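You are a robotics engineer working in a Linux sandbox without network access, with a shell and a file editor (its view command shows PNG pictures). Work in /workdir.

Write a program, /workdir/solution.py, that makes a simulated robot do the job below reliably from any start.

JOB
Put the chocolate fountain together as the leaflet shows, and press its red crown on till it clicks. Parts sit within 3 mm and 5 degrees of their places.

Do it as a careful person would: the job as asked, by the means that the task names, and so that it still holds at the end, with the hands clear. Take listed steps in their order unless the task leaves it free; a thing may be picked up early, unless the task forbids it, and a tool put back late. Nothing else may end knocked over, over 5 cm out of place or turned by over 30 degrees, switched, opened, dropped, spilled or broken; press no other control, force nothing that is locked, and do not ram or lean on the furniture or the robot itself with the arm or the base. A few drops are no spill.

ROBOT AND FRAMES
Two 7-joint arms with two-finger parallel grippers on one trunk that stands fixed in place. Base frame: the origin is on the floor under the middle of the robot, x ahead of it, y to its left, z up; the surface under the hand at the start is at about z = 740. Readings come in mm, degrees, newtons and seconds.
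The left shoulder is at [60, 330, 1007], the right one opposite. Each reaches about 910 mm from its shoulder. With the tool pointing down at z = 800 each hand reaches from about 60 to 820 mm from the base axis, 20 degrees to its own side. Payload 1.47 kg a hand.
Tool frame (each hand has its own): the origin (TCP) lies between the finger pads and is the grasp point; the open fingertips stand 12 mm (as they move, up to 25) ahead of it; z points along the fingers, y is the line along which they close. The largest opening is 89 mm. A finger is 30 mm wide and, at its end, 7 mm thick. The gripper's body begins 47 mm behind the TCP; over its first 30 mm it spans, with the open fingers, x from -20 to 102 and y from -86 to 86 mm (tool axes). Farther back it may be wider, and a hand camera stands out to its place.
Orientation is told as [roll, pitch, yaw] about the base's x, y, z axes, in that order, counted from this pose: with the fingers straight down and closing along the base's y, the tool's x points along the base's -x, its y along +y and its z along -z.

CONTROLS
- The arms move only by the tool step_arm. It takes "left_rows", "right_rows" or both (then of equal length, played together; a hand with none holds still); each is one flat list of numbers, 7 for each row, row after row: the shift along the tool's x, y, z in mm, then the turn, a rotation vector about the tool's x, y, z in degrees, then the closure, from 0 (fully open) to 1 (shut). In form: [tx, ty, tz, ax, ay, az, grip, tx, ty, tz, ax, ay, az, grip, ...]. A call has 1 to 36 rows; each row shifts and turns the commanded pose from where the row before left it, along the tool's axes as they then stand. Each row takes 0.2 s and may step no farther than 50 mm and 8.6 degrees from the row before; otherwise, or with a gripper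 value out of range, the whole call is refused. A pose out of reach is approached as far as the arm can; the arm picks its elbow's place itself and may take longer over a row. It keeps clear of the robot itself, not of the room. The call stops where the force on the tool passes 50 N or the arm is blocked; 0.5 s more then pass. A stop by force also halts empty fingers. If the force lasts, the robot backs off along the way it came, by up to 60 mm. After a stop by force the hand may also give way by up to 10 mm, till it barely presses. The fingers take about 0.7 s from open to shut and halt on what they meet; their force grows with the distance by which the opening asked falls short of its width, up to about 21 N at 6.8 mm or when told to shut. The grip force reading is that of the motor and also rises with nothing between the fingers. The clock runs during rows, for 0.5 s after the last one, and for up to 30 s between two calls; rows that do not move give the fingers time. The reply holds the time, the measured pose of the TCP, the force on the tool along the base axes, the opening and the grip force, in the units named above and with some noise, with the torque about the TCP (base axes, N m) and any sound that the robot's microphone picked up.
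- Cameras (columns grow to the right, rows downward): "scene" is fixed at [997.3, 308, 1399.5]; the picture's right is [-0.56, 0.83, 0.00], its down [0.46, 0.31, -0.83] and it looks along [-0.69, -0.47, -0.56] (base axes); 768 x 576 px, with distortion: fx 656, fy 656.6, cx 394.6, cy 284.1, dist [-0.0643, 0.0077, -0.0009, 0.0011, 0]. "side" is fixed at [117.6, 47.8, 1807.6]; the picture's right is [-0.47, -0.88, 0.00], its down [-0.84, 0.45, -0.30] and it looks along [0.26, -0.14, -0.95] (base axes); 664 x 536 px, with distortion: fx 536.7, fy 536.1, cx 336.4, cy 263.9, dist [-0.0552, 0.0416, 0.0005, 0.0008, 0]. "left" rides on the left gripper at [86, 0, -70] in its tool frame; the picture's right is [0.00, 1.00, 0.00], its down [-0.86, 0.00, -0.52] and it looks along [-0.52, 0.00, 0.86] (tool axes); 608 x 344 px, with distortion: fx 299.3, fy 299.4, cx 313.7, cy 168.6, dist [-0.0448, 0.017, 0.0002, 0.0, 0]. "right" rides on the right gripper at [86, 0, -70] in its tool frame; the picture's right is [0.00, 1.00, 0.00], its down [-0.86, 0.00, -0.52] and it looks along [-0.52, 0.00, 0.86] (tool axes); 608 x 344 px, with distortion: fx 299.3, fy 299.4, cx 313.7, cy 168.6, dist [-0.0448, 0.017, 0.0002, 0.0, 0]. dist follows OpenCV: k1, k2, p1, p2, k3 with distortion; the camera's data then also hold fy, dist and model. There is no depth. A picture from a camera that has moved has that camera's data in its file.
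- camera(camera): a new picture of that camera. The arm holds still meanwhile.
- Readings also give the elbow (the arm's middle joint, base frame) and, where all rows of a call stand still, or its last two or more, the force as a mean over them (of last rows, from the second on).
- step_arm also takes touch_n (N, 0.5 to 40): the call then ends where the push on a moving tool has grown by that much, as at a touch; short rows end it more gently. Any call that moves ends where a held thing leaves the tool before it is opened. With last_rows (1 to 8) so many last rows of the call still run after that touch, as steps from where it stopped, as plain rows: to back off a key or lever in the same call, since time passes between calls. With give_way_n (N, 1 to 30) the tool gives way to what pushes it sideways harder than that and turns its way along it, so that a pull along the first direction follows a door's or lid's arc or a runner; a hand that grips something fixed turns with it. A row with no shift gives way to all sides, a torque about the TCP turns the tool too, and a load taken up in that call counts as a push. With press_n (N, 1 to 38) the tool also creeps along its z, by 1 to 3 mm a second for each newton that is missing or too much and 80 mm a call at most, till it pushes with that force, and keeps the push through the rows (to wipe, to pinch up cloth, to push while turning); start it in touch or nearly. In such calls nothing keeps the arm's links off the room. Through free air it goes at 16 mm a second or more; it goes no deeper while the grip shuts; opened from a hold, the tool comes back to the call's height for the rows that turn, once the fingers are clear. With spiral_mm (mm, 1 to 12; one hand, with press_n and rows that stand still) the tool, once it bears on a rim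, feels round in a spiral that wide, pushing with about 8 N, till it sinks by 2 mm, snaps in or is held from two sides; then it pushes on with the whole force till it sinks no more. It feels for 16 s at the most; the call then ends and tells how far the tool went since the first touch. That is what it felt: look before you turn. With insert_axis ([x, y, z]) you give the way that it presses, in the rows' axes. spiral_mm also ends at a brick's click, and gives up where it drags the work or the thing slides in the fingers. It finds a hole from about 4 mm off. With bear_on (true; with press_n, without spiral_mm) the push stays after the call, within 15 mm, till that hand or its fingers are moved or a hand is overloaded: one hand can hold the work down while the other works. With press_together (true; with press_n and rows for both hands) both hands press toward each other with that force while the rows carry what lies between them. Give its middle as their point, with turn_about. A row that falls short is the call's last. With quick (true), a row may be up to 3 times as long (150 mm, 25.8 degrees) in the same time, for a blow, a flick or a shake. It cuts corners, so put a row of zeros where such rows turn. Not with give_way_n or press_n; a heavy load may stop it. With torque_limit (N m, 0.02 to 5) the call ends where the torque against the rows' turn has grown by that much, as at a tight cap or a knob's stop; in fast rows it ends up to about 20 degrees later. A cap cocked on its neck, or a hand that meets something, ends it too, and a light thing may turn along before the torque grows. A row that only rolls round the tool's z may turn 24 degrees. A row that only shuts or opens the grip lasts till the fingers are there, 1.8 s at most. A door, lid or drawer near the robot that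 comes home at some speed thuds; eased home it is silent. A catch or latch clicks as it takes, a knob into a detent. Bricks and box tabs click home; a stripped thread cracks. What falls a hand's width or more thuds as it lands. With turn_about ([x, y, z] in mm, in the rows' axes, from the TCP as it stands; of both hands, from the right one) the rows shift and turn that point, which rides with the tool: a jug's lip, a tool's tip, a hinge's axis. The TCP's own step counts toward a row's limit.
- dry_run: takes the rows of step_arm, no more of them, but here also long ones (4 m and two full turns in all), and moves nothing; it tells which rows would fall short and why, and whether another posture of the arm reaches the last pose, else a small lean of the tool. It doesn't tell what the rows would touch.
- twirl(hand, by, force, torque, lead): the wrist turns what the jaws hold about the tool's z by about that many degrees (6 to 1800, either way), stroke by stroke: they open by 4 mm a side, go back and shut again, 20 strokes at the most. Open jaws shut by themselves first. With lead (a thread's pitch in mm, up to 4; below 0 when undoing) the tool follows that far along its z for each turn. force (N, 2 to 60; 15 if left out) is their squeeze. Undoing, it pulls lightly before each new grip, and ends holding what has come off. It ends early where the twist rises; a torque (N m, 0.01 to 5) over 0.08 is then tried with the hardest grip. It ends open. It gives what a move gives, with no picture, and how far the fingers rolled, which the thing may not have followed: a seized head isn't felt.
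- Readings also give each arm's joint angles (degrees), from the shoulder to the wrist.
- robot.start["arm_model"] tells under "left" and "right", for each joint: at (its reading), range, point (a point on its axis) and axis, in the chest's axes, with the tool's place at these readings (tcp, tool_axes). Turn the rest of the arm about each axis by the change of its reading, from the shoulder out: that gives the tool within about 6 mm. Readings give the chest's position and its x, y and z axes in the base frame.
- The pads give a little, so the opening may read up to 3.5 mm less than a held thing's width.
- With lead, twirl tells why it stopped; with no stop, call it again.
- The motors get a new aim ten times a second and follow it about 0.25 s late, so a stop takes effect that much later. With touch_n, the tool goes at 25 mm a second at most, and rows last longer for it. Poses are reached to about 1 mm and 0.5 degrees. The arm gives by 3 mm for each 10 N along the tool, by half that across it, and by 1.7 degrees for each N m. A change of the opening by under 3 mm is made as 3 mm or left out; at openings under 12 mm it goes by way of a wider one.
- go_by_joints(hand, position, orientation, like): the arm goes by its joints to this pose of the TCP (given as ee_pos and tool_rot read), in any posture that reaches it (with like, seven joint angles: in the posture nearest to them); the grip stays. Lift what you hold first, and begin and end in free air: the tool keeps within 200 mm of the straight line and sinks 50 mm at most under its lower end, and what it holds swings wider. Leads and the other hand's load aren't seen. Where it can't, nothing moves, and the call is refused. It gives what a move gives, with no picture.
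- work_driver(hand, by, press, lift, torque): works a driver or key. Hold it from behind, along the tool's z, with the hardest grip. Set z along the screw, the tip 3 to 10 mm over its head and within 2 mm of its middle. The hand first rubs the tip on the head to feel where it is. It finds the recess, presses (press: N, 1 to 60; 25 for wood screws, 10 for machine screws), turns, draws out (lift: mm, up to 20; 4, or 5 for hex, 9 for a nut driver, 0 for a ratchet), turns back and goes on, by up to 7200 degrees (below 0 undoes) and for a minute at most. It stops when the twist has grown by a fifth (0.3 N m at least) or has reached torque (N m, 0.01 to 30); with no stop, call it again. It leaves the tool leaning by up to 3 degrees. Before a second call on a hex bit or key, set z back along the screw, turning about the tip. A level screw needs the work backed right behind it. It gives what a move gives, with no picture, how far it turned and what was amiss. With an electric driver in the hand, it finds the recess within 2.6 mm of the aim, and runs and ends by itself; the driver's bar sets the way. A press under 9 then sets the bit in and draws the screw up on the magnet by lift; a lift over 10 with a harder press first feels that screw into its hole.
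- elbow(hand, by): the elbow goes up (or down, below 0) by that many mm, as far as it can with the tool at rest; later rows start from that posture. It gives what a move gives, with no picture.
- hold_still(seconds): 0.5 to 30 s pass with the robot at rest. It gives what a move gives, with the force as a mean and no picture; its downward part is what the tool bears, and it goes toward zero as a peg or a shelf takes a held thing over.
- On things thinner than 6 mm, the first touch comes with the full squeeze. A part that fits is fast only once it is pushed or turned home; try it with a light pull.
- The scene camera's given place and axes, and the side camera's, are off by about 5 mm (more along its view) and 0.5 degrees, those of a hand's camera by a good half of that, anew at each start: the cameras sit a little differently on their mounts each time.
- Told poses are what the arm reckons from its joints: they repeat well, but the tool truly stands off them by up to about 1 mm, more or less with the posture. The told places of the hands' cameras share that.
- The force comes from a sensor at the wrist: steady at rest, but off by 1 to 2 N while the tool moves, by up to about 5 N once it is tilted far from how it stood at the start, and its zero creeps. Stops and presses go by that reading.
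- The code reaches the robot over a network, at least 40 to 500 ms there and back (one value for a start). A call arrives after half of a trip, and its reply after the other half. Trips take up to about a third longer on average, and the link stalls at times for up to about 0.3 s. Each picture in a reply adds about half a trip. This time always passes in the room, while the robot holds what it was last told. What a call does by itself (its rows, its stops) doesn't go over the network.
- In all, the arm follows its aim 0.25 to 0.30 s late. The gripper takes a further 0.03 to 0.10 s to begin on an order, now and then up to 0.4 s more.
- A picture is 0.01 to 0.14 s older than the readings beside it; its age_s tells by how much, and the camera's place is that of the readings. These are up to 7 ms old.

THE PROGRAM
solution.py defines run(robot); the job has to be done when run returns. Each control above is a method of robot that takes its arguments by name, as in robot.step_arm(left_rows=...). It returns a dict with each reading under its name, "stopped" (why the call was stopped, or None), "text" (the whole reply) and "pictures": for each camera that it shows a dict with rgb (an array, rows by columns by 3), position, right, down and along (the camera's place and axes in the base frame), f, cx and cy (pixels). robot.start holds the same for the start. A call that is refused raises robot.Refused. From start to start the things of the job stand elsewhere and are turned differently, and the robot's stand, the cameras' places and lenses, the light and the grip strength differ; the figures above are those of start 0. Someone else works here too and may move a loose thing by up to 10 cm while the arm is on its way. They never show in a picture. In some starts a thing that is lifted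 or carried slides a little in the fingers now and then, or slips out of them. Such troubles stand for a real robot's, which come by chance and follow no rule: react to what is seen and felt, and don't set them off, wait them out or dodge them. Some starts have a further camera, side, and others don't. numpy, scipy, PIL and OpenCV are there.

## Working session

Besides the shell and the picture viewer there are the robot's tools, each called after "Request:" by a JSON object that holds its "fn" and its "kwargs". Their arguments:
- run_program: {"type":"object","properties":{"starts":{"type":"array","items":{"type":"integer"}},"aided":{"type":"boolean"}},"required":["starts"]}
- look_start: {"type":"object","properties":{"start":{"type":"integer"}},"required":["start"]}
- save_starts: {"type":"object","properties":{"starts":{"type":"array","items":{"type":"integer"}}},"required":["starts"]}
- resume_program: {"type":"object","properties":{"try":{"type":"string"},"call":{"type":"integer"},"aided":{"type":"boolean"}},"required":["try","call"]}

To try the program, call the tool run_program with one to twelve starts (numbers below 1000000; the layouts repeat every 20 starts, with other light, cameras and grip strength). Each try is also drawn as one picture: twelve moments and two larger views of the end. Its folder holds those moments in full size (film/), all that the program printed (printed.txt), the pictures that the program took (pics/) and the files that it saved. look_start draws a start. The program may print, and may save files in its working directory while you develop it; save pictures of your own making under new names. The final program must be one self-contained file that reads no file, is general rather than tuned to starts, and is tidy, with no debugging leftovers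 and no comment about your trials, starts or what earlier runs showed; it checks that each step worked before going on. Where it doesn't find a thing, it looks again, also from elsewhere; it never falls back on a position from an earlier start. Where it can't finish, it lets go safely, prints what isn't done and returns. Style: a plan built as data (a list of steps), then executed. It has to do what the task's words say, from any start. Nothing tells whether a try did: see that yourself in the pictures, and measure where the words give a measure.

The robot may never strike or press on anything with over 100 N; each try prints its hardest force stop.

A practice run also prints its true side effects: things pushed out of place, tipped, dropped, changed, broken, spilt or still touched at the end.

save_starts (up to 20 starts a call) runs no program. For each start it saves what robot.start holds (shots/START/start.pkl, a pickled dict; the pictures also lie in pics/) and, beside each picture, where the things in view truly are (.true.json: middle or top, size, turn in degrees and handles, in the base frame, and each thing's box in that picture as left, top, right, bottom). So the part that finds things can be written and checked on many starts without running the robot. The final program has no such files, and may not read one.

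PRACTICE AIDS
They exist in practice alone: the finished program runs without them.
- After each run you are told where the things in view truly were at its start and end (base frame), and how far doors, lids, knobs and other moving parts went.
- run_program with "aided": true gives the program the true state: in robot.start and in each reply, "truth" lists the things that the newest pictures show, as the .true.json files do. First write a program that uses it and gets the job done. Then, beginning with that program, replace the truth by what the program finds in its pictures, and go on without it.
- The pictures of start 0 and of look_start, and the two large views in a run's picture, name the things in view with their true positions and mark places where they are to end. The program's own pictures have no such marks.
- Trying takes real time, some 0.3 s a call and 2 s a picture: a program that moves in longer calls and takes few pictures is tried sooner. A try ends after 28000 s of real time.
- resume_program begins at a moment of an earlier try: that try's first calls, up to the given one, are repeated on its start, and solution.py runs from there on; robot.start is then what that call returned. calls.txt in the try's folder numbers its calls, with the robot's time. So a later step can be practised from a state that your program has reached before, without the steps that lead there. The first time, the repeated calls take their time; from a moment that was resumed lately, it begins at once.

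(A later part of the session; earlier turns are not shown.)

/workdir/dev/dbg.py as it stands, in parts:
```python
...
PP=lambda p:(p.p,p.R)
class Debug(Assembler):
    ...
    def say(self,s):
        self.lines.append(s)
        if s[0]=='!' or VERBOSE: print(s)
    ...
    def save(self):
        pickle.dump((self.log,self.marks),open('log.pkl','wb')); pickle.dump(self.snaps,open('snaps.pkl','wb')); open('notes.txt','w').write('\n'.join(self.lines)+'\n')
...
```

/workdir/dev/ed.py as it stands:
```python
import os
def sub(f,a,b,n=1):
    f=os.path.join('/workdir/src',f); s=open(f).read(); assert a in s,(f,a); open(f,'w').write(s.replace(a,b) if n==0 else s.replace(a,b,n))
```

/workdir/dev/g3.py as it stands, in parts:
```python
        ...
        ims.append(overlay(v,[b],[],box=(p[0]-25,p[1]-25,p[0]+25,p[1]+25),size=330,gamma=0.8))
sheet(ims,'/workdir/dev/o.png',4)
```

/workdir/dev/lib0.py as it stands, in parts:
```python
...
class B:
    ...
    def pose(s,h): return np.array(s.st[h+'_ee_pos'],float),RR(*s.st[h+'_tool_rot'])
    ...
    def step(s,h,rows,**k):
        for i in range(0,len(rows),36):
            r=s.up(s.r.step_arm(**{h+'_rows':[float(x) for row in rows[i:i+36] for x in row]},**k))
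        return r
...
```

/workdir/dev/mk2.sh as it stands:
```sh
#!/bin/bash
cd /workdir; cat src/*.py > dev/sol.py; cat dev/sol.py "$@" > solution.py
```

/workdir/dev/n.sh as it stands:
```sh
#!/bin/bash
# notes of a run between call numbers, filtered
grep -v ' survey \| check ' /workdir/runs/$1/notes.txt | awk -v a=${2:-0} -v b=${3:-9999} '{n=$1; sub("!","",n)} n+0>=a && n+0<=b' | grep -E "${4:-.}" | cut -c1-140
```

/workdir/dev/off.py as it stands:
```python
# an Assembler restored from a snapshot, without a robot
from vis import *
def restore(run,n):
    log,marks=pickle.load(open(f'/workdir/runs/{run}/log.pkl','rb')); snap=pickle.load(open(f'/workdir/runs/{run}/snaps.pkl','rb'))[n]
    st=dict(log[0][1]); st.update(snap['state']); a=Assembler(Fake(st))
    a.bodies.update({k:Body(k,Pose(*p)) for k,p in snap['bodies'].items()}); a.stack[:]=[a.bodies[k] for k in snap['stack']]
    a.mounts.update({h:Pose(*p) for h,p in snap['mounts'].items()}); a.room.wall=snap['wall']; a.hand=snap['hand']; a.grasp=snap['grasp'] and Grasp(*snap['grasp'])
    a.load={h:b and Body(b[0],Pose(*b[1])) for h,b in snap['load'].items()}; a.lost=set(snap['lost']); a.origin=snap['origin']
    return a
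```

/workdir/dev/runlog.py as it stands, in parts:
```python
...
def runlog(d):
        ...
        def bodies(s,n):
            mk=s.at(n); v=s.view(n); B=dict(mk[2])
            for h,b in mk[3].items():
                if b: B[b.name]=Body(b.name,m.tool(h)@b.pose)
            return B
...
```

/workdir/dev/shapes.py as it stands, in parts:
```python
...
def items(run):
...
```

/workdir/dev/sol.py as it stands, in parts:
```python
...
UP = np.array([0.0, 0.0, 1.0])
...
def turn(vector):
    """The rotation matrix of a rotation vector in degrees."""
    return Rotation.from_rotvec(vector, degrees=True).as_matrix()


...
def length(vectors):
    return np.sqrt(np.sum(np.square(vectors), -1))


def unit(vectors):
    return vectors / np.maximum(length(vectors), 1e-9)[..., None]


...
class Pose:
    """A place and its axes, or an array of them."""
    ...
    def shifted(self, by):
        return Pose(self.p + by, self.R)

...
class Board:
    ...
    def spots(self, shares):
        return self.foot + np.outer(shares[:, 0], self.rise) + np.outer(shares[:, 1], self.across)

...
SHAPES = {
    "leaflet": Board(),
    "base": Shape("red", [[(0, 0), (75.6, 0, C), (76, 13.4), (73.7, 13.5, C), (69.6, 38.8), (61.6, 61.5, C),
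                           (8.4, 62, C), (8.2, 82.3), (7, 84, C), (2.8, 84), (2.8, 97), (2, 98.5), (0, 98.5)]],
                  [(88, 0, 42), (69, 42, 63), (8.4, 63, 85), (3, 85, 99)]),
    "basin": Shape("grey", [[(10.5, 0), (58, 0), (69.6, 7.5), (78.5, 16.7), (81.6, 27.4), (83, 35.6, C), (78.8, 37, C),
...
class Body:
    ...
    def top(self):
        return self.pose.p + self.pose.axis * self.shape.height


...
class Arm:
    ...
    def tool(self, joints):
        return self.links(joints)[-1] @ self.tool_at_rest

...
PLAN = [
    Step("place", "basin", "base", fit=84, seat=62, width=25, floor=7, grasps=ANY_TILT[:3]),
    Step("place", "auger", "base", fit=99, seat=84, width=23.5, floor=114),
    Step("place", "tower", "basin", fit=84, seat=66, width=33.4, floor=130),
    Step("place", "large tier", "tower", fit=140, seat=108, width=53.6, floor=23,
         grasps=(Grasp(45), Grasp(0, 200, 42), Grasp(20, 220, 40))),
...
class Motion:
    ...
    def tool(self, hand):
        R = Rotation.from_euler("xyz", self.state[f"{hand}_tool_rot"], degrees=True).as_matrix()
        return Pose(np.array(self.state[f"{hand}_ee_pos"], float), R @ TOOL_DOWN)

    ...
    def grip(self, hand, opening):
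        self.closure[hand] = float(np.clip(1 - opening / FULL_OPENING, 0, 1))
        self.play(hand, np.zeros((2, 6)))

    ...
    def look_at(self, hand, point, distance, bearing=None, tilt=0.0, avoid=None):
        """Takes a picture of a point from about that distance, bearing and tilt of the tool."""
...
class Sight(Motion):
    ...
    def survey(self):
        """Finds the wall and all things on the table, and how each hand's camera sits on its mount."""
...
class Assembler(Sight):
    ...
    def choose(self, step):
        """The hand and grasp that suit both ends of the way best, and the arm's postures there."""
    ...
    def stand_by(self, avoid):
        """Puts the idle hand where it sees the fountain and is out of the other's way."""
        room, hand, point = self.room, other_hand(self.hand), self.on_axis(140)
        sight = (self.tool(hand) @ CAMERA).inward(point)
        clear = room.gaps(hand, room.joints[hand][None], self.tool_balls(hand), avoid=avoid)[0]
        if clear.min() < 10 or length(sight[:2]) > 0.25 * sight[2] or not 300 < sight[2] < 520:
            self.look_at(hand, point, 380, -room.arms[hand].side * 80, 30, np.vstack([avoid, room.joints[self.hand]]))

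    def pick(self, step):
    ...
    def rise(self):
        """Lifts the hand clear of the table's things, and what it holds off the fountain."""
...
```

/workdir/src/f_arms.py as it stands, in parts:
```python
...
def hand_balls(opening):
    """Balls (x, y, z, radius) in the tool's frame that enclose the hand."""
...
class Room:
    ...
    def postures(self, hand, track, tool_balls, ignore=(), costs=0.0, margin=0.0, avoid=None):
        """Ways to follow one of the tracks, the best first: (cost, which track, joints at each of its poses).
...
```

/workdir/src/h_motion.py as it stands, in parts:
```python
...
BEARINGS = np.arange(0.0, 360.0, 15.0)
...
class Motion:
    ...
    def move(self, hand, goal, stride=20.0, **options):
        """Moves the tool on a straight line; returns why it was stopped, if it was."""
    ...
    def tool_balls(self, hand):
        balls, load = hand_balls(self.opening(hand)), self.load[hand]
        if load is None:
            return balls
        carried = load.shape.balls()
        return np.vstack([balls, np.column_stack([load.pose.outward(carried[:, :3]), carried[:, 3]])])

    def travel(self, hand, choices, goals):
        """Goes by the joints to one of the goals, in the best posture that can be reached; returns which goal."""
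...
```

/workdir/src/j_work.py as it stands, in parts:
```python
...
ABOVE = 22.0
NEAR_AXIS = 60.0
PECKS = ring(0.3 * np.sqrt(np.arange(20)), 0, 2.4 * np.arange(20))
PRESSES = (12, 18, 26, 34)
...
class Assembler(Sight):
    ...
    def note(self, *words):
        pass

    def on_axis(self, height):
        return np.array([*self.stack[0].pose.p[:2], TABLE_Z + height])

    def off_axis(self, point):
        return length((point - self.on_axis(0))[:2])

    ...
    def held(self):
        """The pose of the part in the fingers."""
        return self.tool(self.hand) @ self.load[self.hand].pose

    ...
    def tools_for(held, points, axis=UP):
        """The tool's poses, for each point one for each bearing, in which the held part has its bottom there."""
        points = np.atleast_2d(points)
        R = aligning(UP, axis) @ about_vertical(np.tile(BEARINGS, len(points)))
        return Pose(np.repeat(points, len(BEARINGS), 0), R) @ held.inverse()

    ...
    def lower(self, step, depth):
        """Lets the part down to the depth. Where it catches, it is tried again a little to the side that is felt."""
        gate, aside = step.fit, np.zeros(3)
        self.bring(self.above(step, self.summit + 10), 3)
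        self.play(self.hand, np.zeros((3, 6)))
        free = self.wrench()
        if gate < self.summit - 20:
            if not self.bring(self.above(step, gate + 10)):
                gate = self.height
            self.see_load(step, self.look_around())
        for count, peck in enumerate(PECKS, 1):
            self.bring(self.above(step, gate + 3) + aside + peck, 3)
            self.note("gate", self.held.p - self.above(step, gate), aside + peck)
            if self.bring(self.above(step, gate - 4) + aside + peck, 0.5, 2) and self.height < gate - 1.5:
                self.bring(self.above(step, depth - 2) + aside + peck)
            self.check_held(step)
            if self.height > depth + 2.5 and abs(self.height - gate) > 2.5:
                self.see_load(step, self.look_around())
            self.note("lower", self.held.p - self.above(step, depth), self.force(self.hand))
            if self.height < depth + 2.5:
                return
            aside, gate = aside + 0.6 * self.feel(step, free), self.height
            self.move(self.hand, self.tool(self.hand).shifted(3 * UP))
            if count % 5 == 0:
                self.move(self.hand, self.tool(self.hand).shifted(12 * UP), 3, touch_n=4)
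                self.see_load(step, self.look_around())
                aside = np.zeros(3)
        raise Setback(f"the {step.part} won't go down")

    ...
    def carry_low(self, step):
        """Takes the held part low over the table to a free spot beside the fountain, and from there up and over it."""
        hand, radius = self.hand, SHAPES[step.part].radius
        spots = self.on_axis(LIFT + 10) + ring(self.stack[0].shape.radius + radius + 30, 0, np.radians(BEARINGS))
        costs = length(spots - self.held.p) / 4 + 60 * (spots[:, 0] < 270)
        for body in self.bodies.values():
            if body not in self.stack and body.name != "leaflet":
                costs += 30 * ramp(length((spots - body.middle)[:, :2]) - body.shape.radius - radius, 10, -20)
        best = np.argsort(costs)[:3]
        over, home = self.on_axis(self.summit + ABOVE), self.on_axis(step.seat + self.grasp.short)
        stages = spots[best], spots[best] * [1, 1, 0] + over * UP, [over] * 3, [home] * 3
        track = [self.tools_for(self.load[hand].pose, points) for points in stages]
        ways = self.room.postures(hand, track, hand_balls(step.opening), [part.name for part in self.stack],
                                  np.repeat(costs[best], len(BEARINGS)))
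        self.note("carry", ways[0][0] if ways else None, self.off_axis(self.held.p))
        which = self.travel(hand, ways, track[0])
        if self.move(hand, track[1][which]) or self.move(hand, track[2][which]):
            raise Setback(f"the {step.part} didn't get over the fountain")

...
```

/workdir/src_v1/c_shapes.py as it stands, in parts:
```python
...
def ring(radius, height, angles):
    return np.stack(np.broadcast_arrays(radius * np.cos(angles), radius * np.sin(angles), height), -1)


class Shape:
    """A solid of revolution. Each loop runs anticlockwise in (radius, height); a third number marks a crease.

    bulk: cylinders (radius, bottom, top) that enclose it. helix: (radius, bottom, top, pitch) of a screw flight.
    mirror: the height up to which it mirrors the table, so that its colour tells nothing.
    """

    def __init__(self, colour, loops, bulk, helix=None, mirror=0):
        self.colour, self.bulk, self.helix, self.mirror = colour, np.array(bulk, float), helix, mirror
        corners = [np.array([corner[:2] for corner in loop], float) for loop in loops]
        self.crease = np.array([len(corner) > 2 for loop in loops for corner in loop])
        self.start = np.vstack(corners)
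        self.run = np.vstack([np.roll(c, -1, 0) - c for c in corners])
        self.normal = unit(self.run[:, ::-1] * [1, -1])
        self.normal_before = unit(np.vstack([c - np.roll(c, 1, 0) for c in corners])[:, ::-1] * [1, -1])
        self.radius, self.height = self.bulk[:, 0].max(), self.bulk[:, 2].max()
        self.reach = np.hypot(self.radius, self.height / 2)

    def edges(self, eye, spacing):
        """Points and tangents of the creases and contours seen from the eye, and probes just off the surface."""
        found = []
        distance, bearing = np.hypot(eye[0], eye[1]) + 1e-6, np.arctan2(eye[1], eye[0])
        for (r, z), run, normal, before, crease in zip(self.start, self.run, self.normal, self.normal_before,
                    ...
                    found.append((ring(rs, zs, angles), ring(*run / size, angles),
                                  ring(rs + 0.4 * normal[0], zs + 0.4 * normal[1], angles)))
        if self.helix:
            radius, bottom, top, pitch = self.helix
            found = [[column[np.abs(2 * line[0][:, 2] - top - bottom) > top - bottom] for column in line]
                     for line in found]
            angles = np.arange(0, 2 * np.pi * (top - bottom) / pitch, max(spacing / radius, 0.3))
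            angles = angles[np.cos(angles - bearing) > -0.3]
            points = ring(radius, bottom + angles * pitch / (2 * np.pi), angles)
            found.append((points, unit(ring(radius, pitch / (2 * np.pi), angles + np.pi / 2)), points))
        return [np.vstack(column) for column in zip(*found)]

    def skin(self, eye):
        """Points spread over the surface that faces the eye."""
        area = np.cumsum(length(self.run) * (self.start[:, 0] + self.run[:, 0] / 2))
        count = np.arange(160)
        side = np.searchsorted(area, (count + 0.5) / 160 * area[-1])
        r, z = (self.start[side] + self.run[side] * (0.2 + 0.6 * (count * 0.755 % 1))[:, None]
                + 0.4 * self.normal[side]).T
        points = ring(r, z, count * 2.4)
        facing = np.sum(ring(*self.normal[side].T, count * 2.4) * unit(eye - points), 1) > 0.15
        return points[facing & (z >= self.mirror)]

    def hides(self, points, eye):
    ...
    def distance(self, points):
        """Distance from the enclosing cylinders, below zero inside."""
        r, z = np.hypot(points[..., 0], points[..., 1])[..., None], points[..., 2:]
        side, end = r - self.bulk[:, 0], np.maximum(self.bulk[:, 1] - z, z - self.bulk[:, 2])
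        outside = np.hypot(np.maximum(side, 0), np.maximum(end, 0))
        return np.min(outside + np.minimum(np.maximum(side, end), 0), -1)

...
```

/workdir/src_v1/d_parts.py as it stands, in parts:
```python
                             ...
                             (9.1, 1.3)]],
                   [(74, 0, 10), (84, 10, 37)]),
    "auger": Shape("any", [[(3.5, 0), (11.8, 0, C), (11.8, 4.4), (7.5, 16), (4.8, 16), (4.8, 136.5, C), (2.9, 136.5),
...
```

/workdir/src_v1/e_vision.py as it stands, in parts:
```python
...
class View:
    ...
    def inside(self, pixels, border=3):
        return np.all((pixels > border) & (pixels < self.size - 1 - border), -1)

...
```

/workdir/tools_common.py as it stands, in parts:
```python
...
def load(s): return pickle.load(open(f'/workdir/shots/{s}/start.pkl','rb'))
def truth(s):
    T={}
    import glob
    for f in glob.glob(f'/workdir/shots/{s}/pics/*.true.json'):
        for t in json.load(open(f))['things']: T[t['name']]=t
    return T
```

```bash
cd /workdir && dev/n.sh 031_start49 0 72 | cut -c1-130; grep -E "survey|check" runs/031_start49/notes.txt | grep tower | head; sed -n 50,70p runs/031_start49/calls.txt; dev/n.sh 031_start46 140 330 'gate|lower|feel|load|stack t|choose' | cut -c1-120 | head -60; dev/n.sh 031_start46 425 440
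```

```text
50 99s mounts (([-2.1 0.37 -0.82] [-0.01 0.28 -0.19]) ([-1.6 1.1 -0.19] [0.04 0.32 -0.21]) ([-2.8 -0.28 2.6] [0.31 0.21 0.41]) ([0
50 99s choose basin left 0
53 106s confirm basin [384.7 220.0 740.0] 0.72 err [-0.34 -0.05]
55 110s confirm basin [384.7 220.0 740.0] 0.65 err [-0.30 -0.04]
57 112s confirm basin [384.9 219.9 740.0] 0.67 err [-0.10 -0.10]
58 113s at grip [0.10 -0.10 0.39]
59 115s closed 25.2 [0.20 -0.30 0.20]
61 117s slide basin [-0.08 -0.10 0.89]
61 117s load basin 0.59 0.15 err [-0.43 -0.00 1.1] tilt 0
61 117s carry 53.7 298.1
!67 MOVED tower [561.0, 123.0, 820.0] -> [683.0, 91.0, 765.0] tilt 90
69 125s slide basin [-0.03 -0.13 0.02]
69 125s find stack 0.62 [0.00 -0.70 0.00]
69 125s stack base [572.8 -11.5 740.0] ([-0.19 -1.3 1.4] [0.04 -0.01 0.87]) err [-0.21 -0.52]
69 125s load basin 0.69 0.05 err [0.75 -0.40 0.73] tilt 0
70 bring basin by [  0.1  -0.1 -12.2] miss [ 0.1 -0.7  0.3] lean 0.06 
72 bring basin by [ -0.1   0.5 -22.3] miss [ 0.3 -0.4  0. ] lean 0.06 
72 131s gate [0.34 -0.38 3.0] [0.00 0.00 0.00]
!GAVE UP 4 attempts to place the tower have failed
23 32s survey tower [560.0 124.2 740.0] 0.37 err [-1.0 1.2]
41 88s check tower [561.4 122.8 740.0] 0.33 222.8 err [0.43 -0.17]
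46 96s check tower [561.4 122.8 740.0] 0.32 364.9 err [0.43 -0.17]
50 99s survey tower [561.3 123.1 740.0] err [0.29 0.07]
50 99.2 s camera
51 104.3 s step_arm
52 106.0 s go_by_joints
53 106.0 s camera
54 109.8 s step_arm
55 109.9 s camera
56 112.0 s step_arm
57 112.1 s camera
58 113.1 s step_arm
59 114.7 s step_arm
60 117.1 s step_arm
61 117.3 s camera
62 119.0 s go_by_joints
63 120.1 s go_by_joints
64 121.2 s go_by_joints
65 122.4 s step_arm
66 125.2 s step_arm
67 125.2 s camera
68 125.4 s camera
69 125.5 s camera
70 127.8 s step_arm
145 293s choose large tier right 45
157 316s load large tier 0.57 0.26 err [-0.09 -0.21 0.49] tilt 0
163 324s stack tower [386.3 -52.4 806.0] ([-0.09 0.17 0.24] [0.25 -0.06 0.38]) err [0.25 -1.4]
163 324s load large tier 0.52 0.07 err [-0.09 0.46 0.45] tilt 0
170 344s stack tower [388.5 -52.5 806.0] ([-0.09 0.92 0.25] [0.51 0.48 -0.02]) err [0.53 -0.53]
170 344s load large tier 0.39 11.9 err [-0.24 0.07 0.70] tilt 12
171 348s gate [1.2 -0.67 3.0] [0.00 0.00 0.00]
172 351s lower [0.68 -0.47 32.7] [0.60 0.40 0.70]
173 354s feel [0.10 -1.4 0.00] [-133.5 58.6 0.00] 140.5
175 356s gate [-0.78 0.51 2.6] [-0.77 0.44 0.00]
176 358s lower [-0.88 0.51 32.2] [0.80 0.00 0.70]
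177 361s feel [-0.10 -0.50 0.00] [-63.8 44.4 0.00] 138.7
179 363s gate [-0.54 0.28 2.6] [-1.0 0.16 0.00]
184 369s stack tower [387.2 -51.9 806.0] ([-0.15 1.3 0.64] [0.45 0.45 0.04]) err [0.22 0.13]
184 369s load large tier 0.48 4.58 err [-0.06 -0.49 0.97] tilt 5
184 369s lower [-1.3 1.3 23.0] [0.10 0.70 1.0]
185 374s feel [-1.4 0.20 0.00] [65.8 -24.6 0.00] 130.9
187 376s gate [0.14 0.10 2.5] [-0.16 0.79 0.00]
188 378s lower [0.05 0.72 24.8] [0.50 0.10 0.70]
189 380s feel [-1.1 -0.70 0.00] [41.0 77.7 -0.00] 132.8
191 382s gate [-1.3 0.68 2.6] [-0.79 0.80 0.00]
192 385s lower [-1.00 0.44 24.8] [0.40 0.00 0.60]
193 387s feel [0.20 0.00 0.00] [-41.4 23.5 0.00] 132.8
198 390s stack tower [386.0 -51.3 806.0] ([-0.06 1.3 0.73] [0.45 0.34 0.22]) err [-0.03 -0.30]
198 390s load large tier 0.58 0.43 err [-0.37 0.29 0.98] tilt 1
199 395s gate [0.55 -0.04 2.4] [0.57 -0.36 0.00]
200 397s lower [0.75 -0.24 25.0] [0.10 0.00 0.90]
201 400s feel [0.00 -0.10 0.00] [-52.6 7.0 0.00] 133.0
203 402s gate [0.09 1.3 3.8] [-0.79 0.79 0.00]
204 405s lower [0.11 0.47 25.1] [1.2 0.10 0.60]
205 408s feel [0.20 -0.70 0.00] [-51.9 95.7 0.00] 133.1
207 410s gate [-0.79 0.37 2.9] [-1.2 -0.10 0.00]
208 412s lower [-0.69 -0.03 25.4] [1.3 0.20 0.50]
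209 415s feel [0.60 -0.30 0.00] [-71.6 75.9 0.00] 133.4
211 417s gate [-0.25 1.2 2.4] [-0.50 1.3 0.00]
212 420s lower [0.19 1.6 25.0] [0.70 -0.20 0.30]
213 423s feel [-0.20 -1.4 0.00] [-2.7 140.7 0.00] 132.9
215 425s gate [-1.7 2.4 3.3] [-2.1 2.0 0.00]
216 428s lower [-2.1 1.7 25.0] [1.4 -0.10 0.70]
217 430s feel [0.50 -0.90 0.00] [-86.0 86.4 0.00] 132.9
222 433s stack tower [386.2 -51.7 806.0] ([0.17 1.0 0.72] [0.78 0.38 0.27]) err [0.18 0.26]
222 433s load large tier 0.60 0.12 err [-0.23 0.07 1.4] tilt 0
223 437s gate [-0.20 -0.48 3.2] [0.40 -0.86 0.00]
224 440s lower [-0.13 -0.62 24.4] [0.90 0.50 0.10]
225 442s feel [-1.0 -0.40 0.00] [66.9 72.4 -0.00] 132.3
227 444s gate [0.74 0.62 2.7] [0.70 1.4 0.00]
228 447s lower [0.27 1.3 24.6] [0.50 -0.30 0.20]
229 449s feel [-1.2 -1.0 0.00] [7.2 102.0 -0.00] 132.5
231 452s gate [-0.63 -0.62 2.8] [-0.95 -0.47 0.00]
232 454s lower [-0.63 -0.32 24.8] [0.60 0.30 0.60]
233 457s feel [-0.50 -0.10 0.00] [22.4 37.5 -0.00] 132.8
235 459s gate [0.56 -0.04 2.6] [1.3 0.34 0.00]
236 462s lower [0.57 0.08 24.2] [0.00 0.30 0.50]
237 464s feel [-1.6 -0.50 0.00] [56.9 57.2 -0.00] 132.2
239 466s gate [-0.93 2.0 2.9] [-0.96 1.3 0.00]
240 469s lower [-0.23 1.3 24.9] [0.70 -0.10 0.70]
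241 471s feel [-0.10 -1.0 0.00] [2.6 141.2 -0.00] 132.9
246 474s stack tower [386.3 -51.8 806.0] ([0.17 0.98 0.70] [0.72 0.31 0.35]) err [0.26 -0.81]
246 474s load large tier 0.59 0.86 err [-0.11 -0.33 1.2] tilt 1
247 478s gate [0.03 -1.2 3.6] [-0.15 -1.2 0.00]
428 808s find stack 0.62 [0.00 1.4 0.00]
431 heard: snap
431 817s press 12 [-0.06 0.80 0.71] [-2.6 -1.7 12.5] 1
431 817s press 18 [-0.06 0.80 0.71] [-2.6 -1.7 12.5] 1
431 817s press 26 [-0.06 0.80 0.71] [-2.6 -1.7 12.5] 1
431 817s press 34 [-0.06 0.80 0.71] [-2.6 -1.7 12.5] 1
!432 step_arm STOP stopped in row 3 (right hand): the held thing left the tool; the commanded pose is now the measured one
436 821s find stack 0.60 [0.00 0.00 0.00]
436 821s seated crown [-0.16 1.1 0.53] 1.09 0.66 TRUE [0.00 1.0] 214.0 tilt 0
436 821s choose guide right 0
439 827s confirm guide [549.1 -366.0 740.0] 0.64 err [0.13 -0.98]
```

View /workdir/runs/031_start49/film.png

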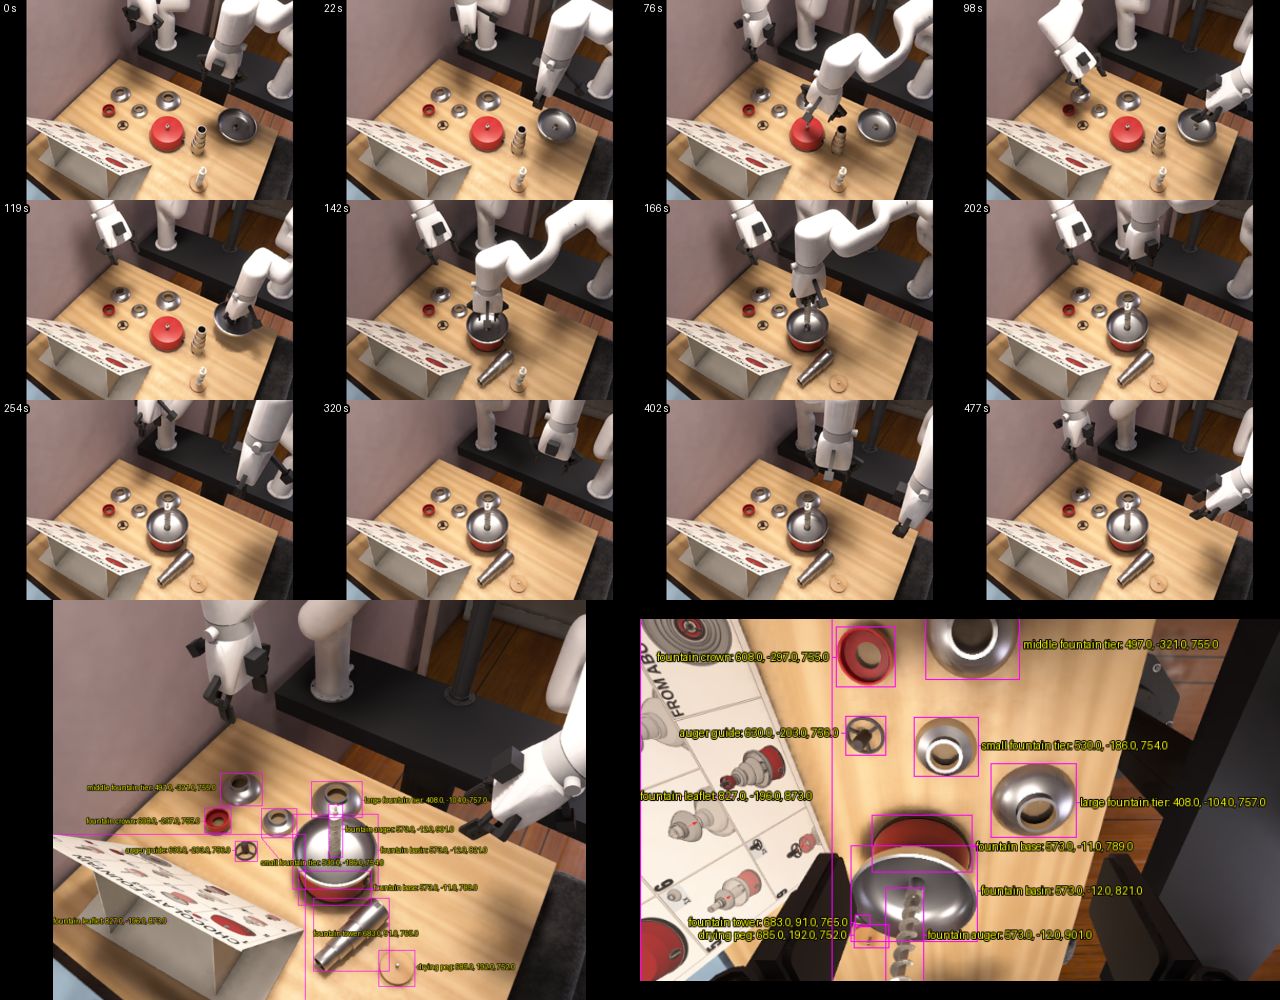

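```bash
cd /workdir && cat > /tmp/e3.py <<'EOF'
import sys; sys.path.insert(0,'/workdir/dev')
from ed import sub
H='h_motion.py'; J='j_work.py'; F='f_arms.py'
sub(J,'''        best = np.argsort(costs)[:3]
        over, home = self.on_axis(self.summit + ABOVE), self.on_axis(step.seat + self.grasp.short)
        stages = spots[best], spots[best] * [1, 1, 0] + over * UP, [over] * 3, [home] * 3
        track = [self.tools_for(self.load[hand].pose, points) for points in stages]
        ways = self.room.postures(hand, track, hand_balls(step.opening), [part.name for part in self.stack],
                                  np.repeat(costs[best], len(BEARINGS)))
        self.note("carry", ways[0][0] if ways else None, self.off_axis(self.held.p))
        which = self.travel(hand, ways, track[0])
        if self.move(hand, track[1][which]) or self.move(hand, track[2][which]):
''','''        over, home = (np.tile(self.on_axis(height), (len(spots), 1))
                      for height in (self.summit + ABOVE, step.seat + self.grasp.short))
        beside = spots * [1, 1, 0] + over * UP
        stages = [spots, (spots + beside) / 2, *np.linspace(beside, over, 5), home]
        track = [self.tools_for(self.load[hand].pose, points) for points in stages]
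        balls = np.vstack([hand_balls(step.opening), self.tool_balls(hand)])
        ways = self.room.postures(hand, track, balls, [part.name for part in self.stack],
                                  np.repeat(costs, len(BEARINGS)), margin=12)
        self.note("carry", ways[0][0] if ways else None, self.off_axis(self.held.p))
        which = self.travel(hand, ways, track[0])
        if self.move(hand, track[2][which]) or self.move(hand, track[-2][which]):
''')
sub(J,'''            if self.height < depth + 2.5:
                return
''','''            if self.height < depth + 2.5 or count > 3 and self.height < step.fit - 5:
                return
''')
sub(J,'''        """Lets the part down to the depth. Where it catches, it is tried again a little to the side that is felt."""
''','''        """Lets the part down to the depth. Where it catches, it is tried again a little to the side that is felt.

        Once well on its bearer, a part that keeps sticking in the hand slides home better by itself.
        """
''')
sub(J,"np.sqrt(np.arange(20)), 0, 2.4 * np.arange(20))","np.sqrt(np.arange(15)), 0, 2.4 * np.arange(15))")
EOF
python /tmp/e3.py && bash dev/mk2.sh dev/dbg.py dev/s2.py && cd dev && cat > x3.py <<'EOF'
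from off import *
for run,n in (('031_start49',61),('031_start50',None),('031_start51',None)):
    ns=[int(l.split()[0]) for l in open(f'../runs/{run}/notes.txt') if ' carry ' in l]
    for n in ns:
        a=restore(run,n); step=[s for s in PLAN if s.part==a.load[a.hand].name][0]; t=time.time()
        def tr(hand,choices,goals):
            print(run,step.part,len(choices),(round(choices[0][0]),goals[choices[0][1]].p) if choices else None,round(time.time()-t,1)); raise KeyError
        a.travel=tr
        try: a.carry_low(step)
        except KeyError: pass
EOF
python x3.py
```

```text
031_start49 basin 556 (53, array([377.88,  41.32, 850.51])) 1.8
031_start49 auger 362 (39, array([638.88, 102.04, 962.74])) 1.0
031_start50 basin 576 (47, array([315.8 , 125.11, 851.21])) 1.5
031_start50 auger 562 (41, array([571.81,  45.75, 960.26])) 1.3
031_start50 tower 563 (17, array([496.66, 120.38, 974.18])) 1.1
031_start50 large tier 150 (9, array([ 419.06, -193.46,  869.24])) 0.8
031_start50 middle tier 474 (46, array([ 459.13, -185.94,  862.88])) 1.0
031_start50 small tier 585 (14, array([ 571.01, -129.59,  861.28])) 1.0
031_start50 crown 389 (13, array([332.67, -91.44, 854.66])) 0.8
031_start50 guide 536 (50, array([ 495.56, -155.82,  863.76])) 0.9
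031_start51 basin 531 (28, array([525.87, 182.76, 851.07])) 1.5
031_start51 auger 366 (42, array([644.67,  99.47, 961.17])) 1.0
031_start51 tower 177 (32, array([440.47,  26.12, 977.09])) 0.9
031_start51 large tier 144 (21, array([ 491.93, -171.85,  868.6 ])) 0.9
031_start51 middle tier 524 (58, array([ 494.44, -159.05,  862.29])) 1.2
031_start51 small tier 523 (20, array([ 619.1 , -165.76,  860.09])) 1.2
031_start51 crown 537 (85, array([ 540.72, -153.6 ,  853.65])) 1.1
031_start51 guide 532 (53, array([ 614.44, -151.12,  862.46])) 1.0
```

```bash
cd /workdir && cat > /tmp/e4.py <<'EOF'
import sys; sys.path.insert(0,'/workdir/dev')
from ed import sub
C='c_shapes.py'; D='d_parts.py'; E='e_vision.py'; F='f_arms.py'; G='g_plan.py'; H='h_motion.py'; I='i_sight.py'; J='j_work.py'
sub(C,'''    def skin(self, eye):
        """Points spread over the surface that faces the eye."""
        area = np.cumsum(length(self.run) * (self.start[:, 0] + self.run[:, 0] / 2))
        count = np.arange(160)
        side = np.searchsorted(area, (count + 0.5) / 160 * area[-1])
        r, z = (self.start[side] + self.run[side] * (0.2 + 0.6 * (count * 0.755 % 1))[:, None]
                + 0.4 * self.normal[side]).T
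        points = ring(r, z, count * 2.4)
        facing = np.sum(ring(*self.normal[side].T, count * 2.4) * unit(eye - points), 1) > 0.15
        return points[facing & (z >= self.mirror)]
''','''    def spread(self, count, inset):
        """Points spread over the surface, that share of each side away from its ends, and the normals there."""
        area, k = np.cumsum(length(self.run) * (self.start[:, 0] + self.run[:, 0] / 2)), np.arange(count)
        side = np.searchsorted(area, (k + 0.5) / count * area[-1])
        r, z = (self.start[side] + self.run[side] * (inset + (1 - 2 * inset) * (k * 0.755 % 1))[:, None]).T
        return ring(r, z, k * 2.4), ring(*self.normal[side].T, k * 2.4)

    def skin(self, eye):
        """Points just off the surface that faces the eye."""
        points, normals = self.patches
        facing = np.sum(normals * unit(eye - points), 1) > 0.15
        return (points + 0.4 * normals)[facing & (points[:, 2] >= self.mirror)]

    def flight(self, angles):
        radius, bottom, _, pitch = self.helix
        return ring(radius, bottom + angles * pitch / (2 * np.pi), angles)
''')
sub(C,'''            points = ring(radius, bottom + angles * pitch / (2 * np.pi), angles)
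            found.append((points, unit(ring(radius, pitch / (2 * np.pi), angles + np.pi / 2)), points))
''','''            tangents = unit(ring(radius, pitch / (2 * np.pi), angles + np.pi / 2))
            found.append((self.flight(angles), tangents, self.flight(angles)))
''')
sub(C,'''        self.reach = np.hypot(self.radius, self.height / 2)
''','''        self.reach = np.hypot(self.radius, self.height / 2)
        self.patches, self.surface = self.spread(160, 0.2), self.spread(5000, 0)[0]
        if helix:
            turns = (helix[2] - helix[1]) / helix[3]
            self.surface = np.vstack([self.surface, self.flight(np.linspace(0, 2 * np.pi * turns, 300))])
''')
sub(C,"bulk: cylinders (radius, bottom, top) that enclose it. helix: (radius, bottom, top, pitch) of a screw flight.",
      "bulk: tubes (radius, bottom, top, bore) that enclose it. helix: (radius, bottom, top, pitch) of a screw flight.")
sub(C,"        self.colour, self.bulk, self.helix, self.mirror = colour, np.array(bulk, float), helix, mirror\n",
      "        self.colour, self.helix, self.mirror = colour, helix, mirror\n        self.bulk = np.array([(*tube, -np.inf)[:4] for tube in bulk])\n")
sub(C,'''"""Distance from the enclosing cylinders, below zero inside."""''','''"""Distance from the enclosing tubes, below zero inside."""''')
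sub(C,"        side, end = r - self.bulk[:, 0], np.maximum(self.bulk[:, 1] - z, z - self.bulk[:, 2])\n",
      "        side = np.maximum(r - self.bulk[:, 0], self.bulk[:, 3] - r)\n        end = np.maximum(self.bulk[:, 1] - z, z - self.bulk[:, 2])\n")
sub(D,"[(74, 0, 10), (84, 10, 37)]","[(74, 0, 10), (13, 10, 21), (84, 10, 37, 70)]")
EOF
python /tmp/e4.py && bash dev/mk2.sh dev/dbg.py dev/s2.py && cd dev && cat > x4.py <<'EOF'
from runlog import *
import copy
for run,lo,hi in (('031_start49',120,200),('023_start41',228,280),('023_start49',226,280)):
    R=runlog(run); print(run,[(n,c) for n,c in R.ns if lo<=n<=hi])
EOF
python x4.py; cd ..; dev/n.sh 031_start49 100 190 'again|RECOV|choose' | head; dev/n.sh 023_start41 228 290 'again|RECOV|MOVED|confirm'|head -8; dev/n.sh 023_start49 226 280 'again|RECOV|MOVED'|head -6
```

```text
031_start49 [(121, 'left'), (124, 'left'), (128, 'left'), (131, 'right'), (133, 'right'), (135, 'right'), (137, 'right'), (140, 'left'), (144, 'left'), (150, 'left'), (156, 'right'), (158, 'right'), (163, 'right'), (168, 'left'), (173, 'left'), (176, 'left'), (180, 'left'), (182, 'right'), (184, 'right'), (187, 'right'), (192, 'right'), (195, 'left'), (200, 'left')]
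023_start41 [(229, 'right'), (235, 'right'), (238, 'right'), (243, 'right'), (245, 'right'), (247, 'right'), (252, 'right'), (254, 'right'), (260, 'right'), (263, 'right'), (267, 'left'), (270, 'left'), (276, 'left')]
023_start49 [(227, 'right'), (233, 'right'), (236, 'right'), (239, 'right'), (243, 'right'), (245, 'right'), (248, 'right'), (253, 'right'), (258, 'left'), (261, 'left'), (267, 'left'), (272, 'right'), (275, 'right'), (278, 'right')]
108 180s choose tower left 15
!111 RECOVER the tower isn't where it was
116 191s again tower [478.6 47.9 740.0] 0.18 err [-204.4 -43.1]
121 199s again tower [696.0 44.5 740.0] 0.13 err [13.0 -46.5]
124 202s again tower [695.7 44.6 740.0] 0.09 err [12.7 -46.4]
128 209s again tower [695.7 44.6 740.0] 0.09 err [12.7 -46.4]
131 213s again tower [718.0 -22.4 740.0] 0.08 err [35.0 -113.4]
133 215s again tower [676.9 -29.9 740.0] 0.08 err [-6.1 -120.9]
135 218s again tower [695.5 44.8 740.0] 0.06 err [12.5 -46.2]
137 220s again tower [676.9 -29.8 740.0] 0.05 err [-6.1 -120.8]
!230 RECOVER the right arm was stopped (right hand): the held thing left the tool; the commanded pose is now the measured one
!235 MOVED small tier [467.0, -262.0, 754.0] -> [454.0, -242.0, 754.0] tilt 0
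235 445s again middle tier [551.3 -384.9 740.0] 0.33 err [0.30 -0.90]
235 445s confirm middle tier [553.2 -385.5 740.0] 0.47 err [2.2 -1.5]
238 450s confirm middle tier [549.9 -383.6 740.0] 0.27 err [-1.1 0.41]
!238 RECOVER the crown isn't where it was
243 458s again crown [560.0 -371.9 740.0] 0.10 err [-15.0 -19.9]
245 460s again crown [555.9 -392.8 740.0] 0.11 err [-19.1 -40.8]
!228 RECOVER the right arm was stopped (right hand): the held thing left the tool; the commanded pose is now the measured one
!233 MOVED guide [630.0, -203.0, 756.0] -> [646.0, -274.0, 756.0] tilt 0
233 366s again middle tier [757.6 -171.6 740.0] 0.13 err [124.6 8.4]
236 369s again middle tier [765.8 -180.1 740.0] 0.14 err [132.8 -0.08]
239 373s again middle tier [748.9 -175.9 740.0] 0.13 err [115.9 4.1]
243 378s again middle tier [748.7 -175.9 740.0] 0.13 err [115.7 4.1]
```

```bash
cd /workdir && cat > dev/chaos.py <<'EOF'
def run(robot):
    a=Debug(robot); a.check_table=lambda v:None; cases=[]
    rng=np.random.default_rng(int(abs(robot.start['left_ee_pos'][0]*10)+abs(robot.start['right_ee_pos'][1]*1000)))
    try:
        a.survey()
        S={s.part:s for s in PLAN if s.action=='place'}
        for name in ['auger','tower','large tier','basin','middle tier','crown']:
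            step=S[name]
            try:
                for n,b in a.bodies.items():
                    t=a.truth.get(n)
                    if t and n not in('leaflet',) and t['tilt']<2 and t['foot_top_z'][0]<752 and length(b.pose.p[:2]-t['centre'][:2])>3: b.pose=Pose(np.r_[t['centre'][:2],b.pose.p[2]],b.pose.R)
                if a.truth[name]['tilt']>2: continue
                a.lost.clear()
                a.hand,a.grasp,post=a.choose(step); a.stand_by(post); a.pick(step); h=a.hand
                d=ring(1,0,rng.uniform(0,6.28))
                if name in('auger','tower'):
                    R=turn(np.cross(UP,d)*(8 if name=='auger' else 28))@a.tool(h).R
                    a.move(h,Pose(a.held.p+(rng.uniform(0,20)*d if name=='auger' else 0)-25*UP-R@a.load[h].pose.p,R))
                else:
                    near=[b for b in a.bodies.values() if b.name not in('leaflet','peg','auger','tower') and (b.name!='base' or name in('basin','crown'))]
                    b=min(near,key=lambda b:length(b.middle-a.held.p)+rng.uniform(0,100))
                    p=b.pose.p+d*rng.uniform(.3,.85)*(b.shape.radius+SHAPES[name].radius); p[2]=max(810,b.top[2]+25)
                    T=[a.tools_for(a.load[h].pose,p)]
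                    a.travel(h,a.room.postures(h,T,a.tool_balls(h)),T[0])
                spot=np.r_[a.held.p[:2],740]; a.grip(h,89); a.load[h]=None; a.move(h,a.tool(h).shifted(70*UP))
                first=a.n; a.room.floor=740+110
                for bearing in (0,90,-90,180):
                    with suppress(Setback): a.look_at(h,spot,330,bearing,15)
                a.room.floor=740
                t=a.truth[name]; print(name,t['centre'],'tilt',t['tilt'],'foot',t['foot_top_z'][0],'from',round(length(spot[:2]-t['centre'][:2])))
                cases.append((name,spot,first,a.n,dict(a.truth),{n:PP(b.pose) for n,b in a.bodies.items()})); a.note('case',name,spot)
            except Setback as e:
                print(name,e); a.grip(a.hand,89); a.load[a.hand]=None; a.rise()
    except Exception: a.say('!'+traceback.format_exc()[-600:])
    a.save(); pickle.dump(cases,open('cases.pkl','wb'))
_say=Debug.say
Debug.say=lambda self,s:_say(self,s.lstrip('!') if 'MOVED' in s or 'heard' in s else s)
EOF
bash dev/mk2.sh dev/dbg.py dev/chaos.py && python -c "import solution" && echo BUILT
```

```text
BUILT
```

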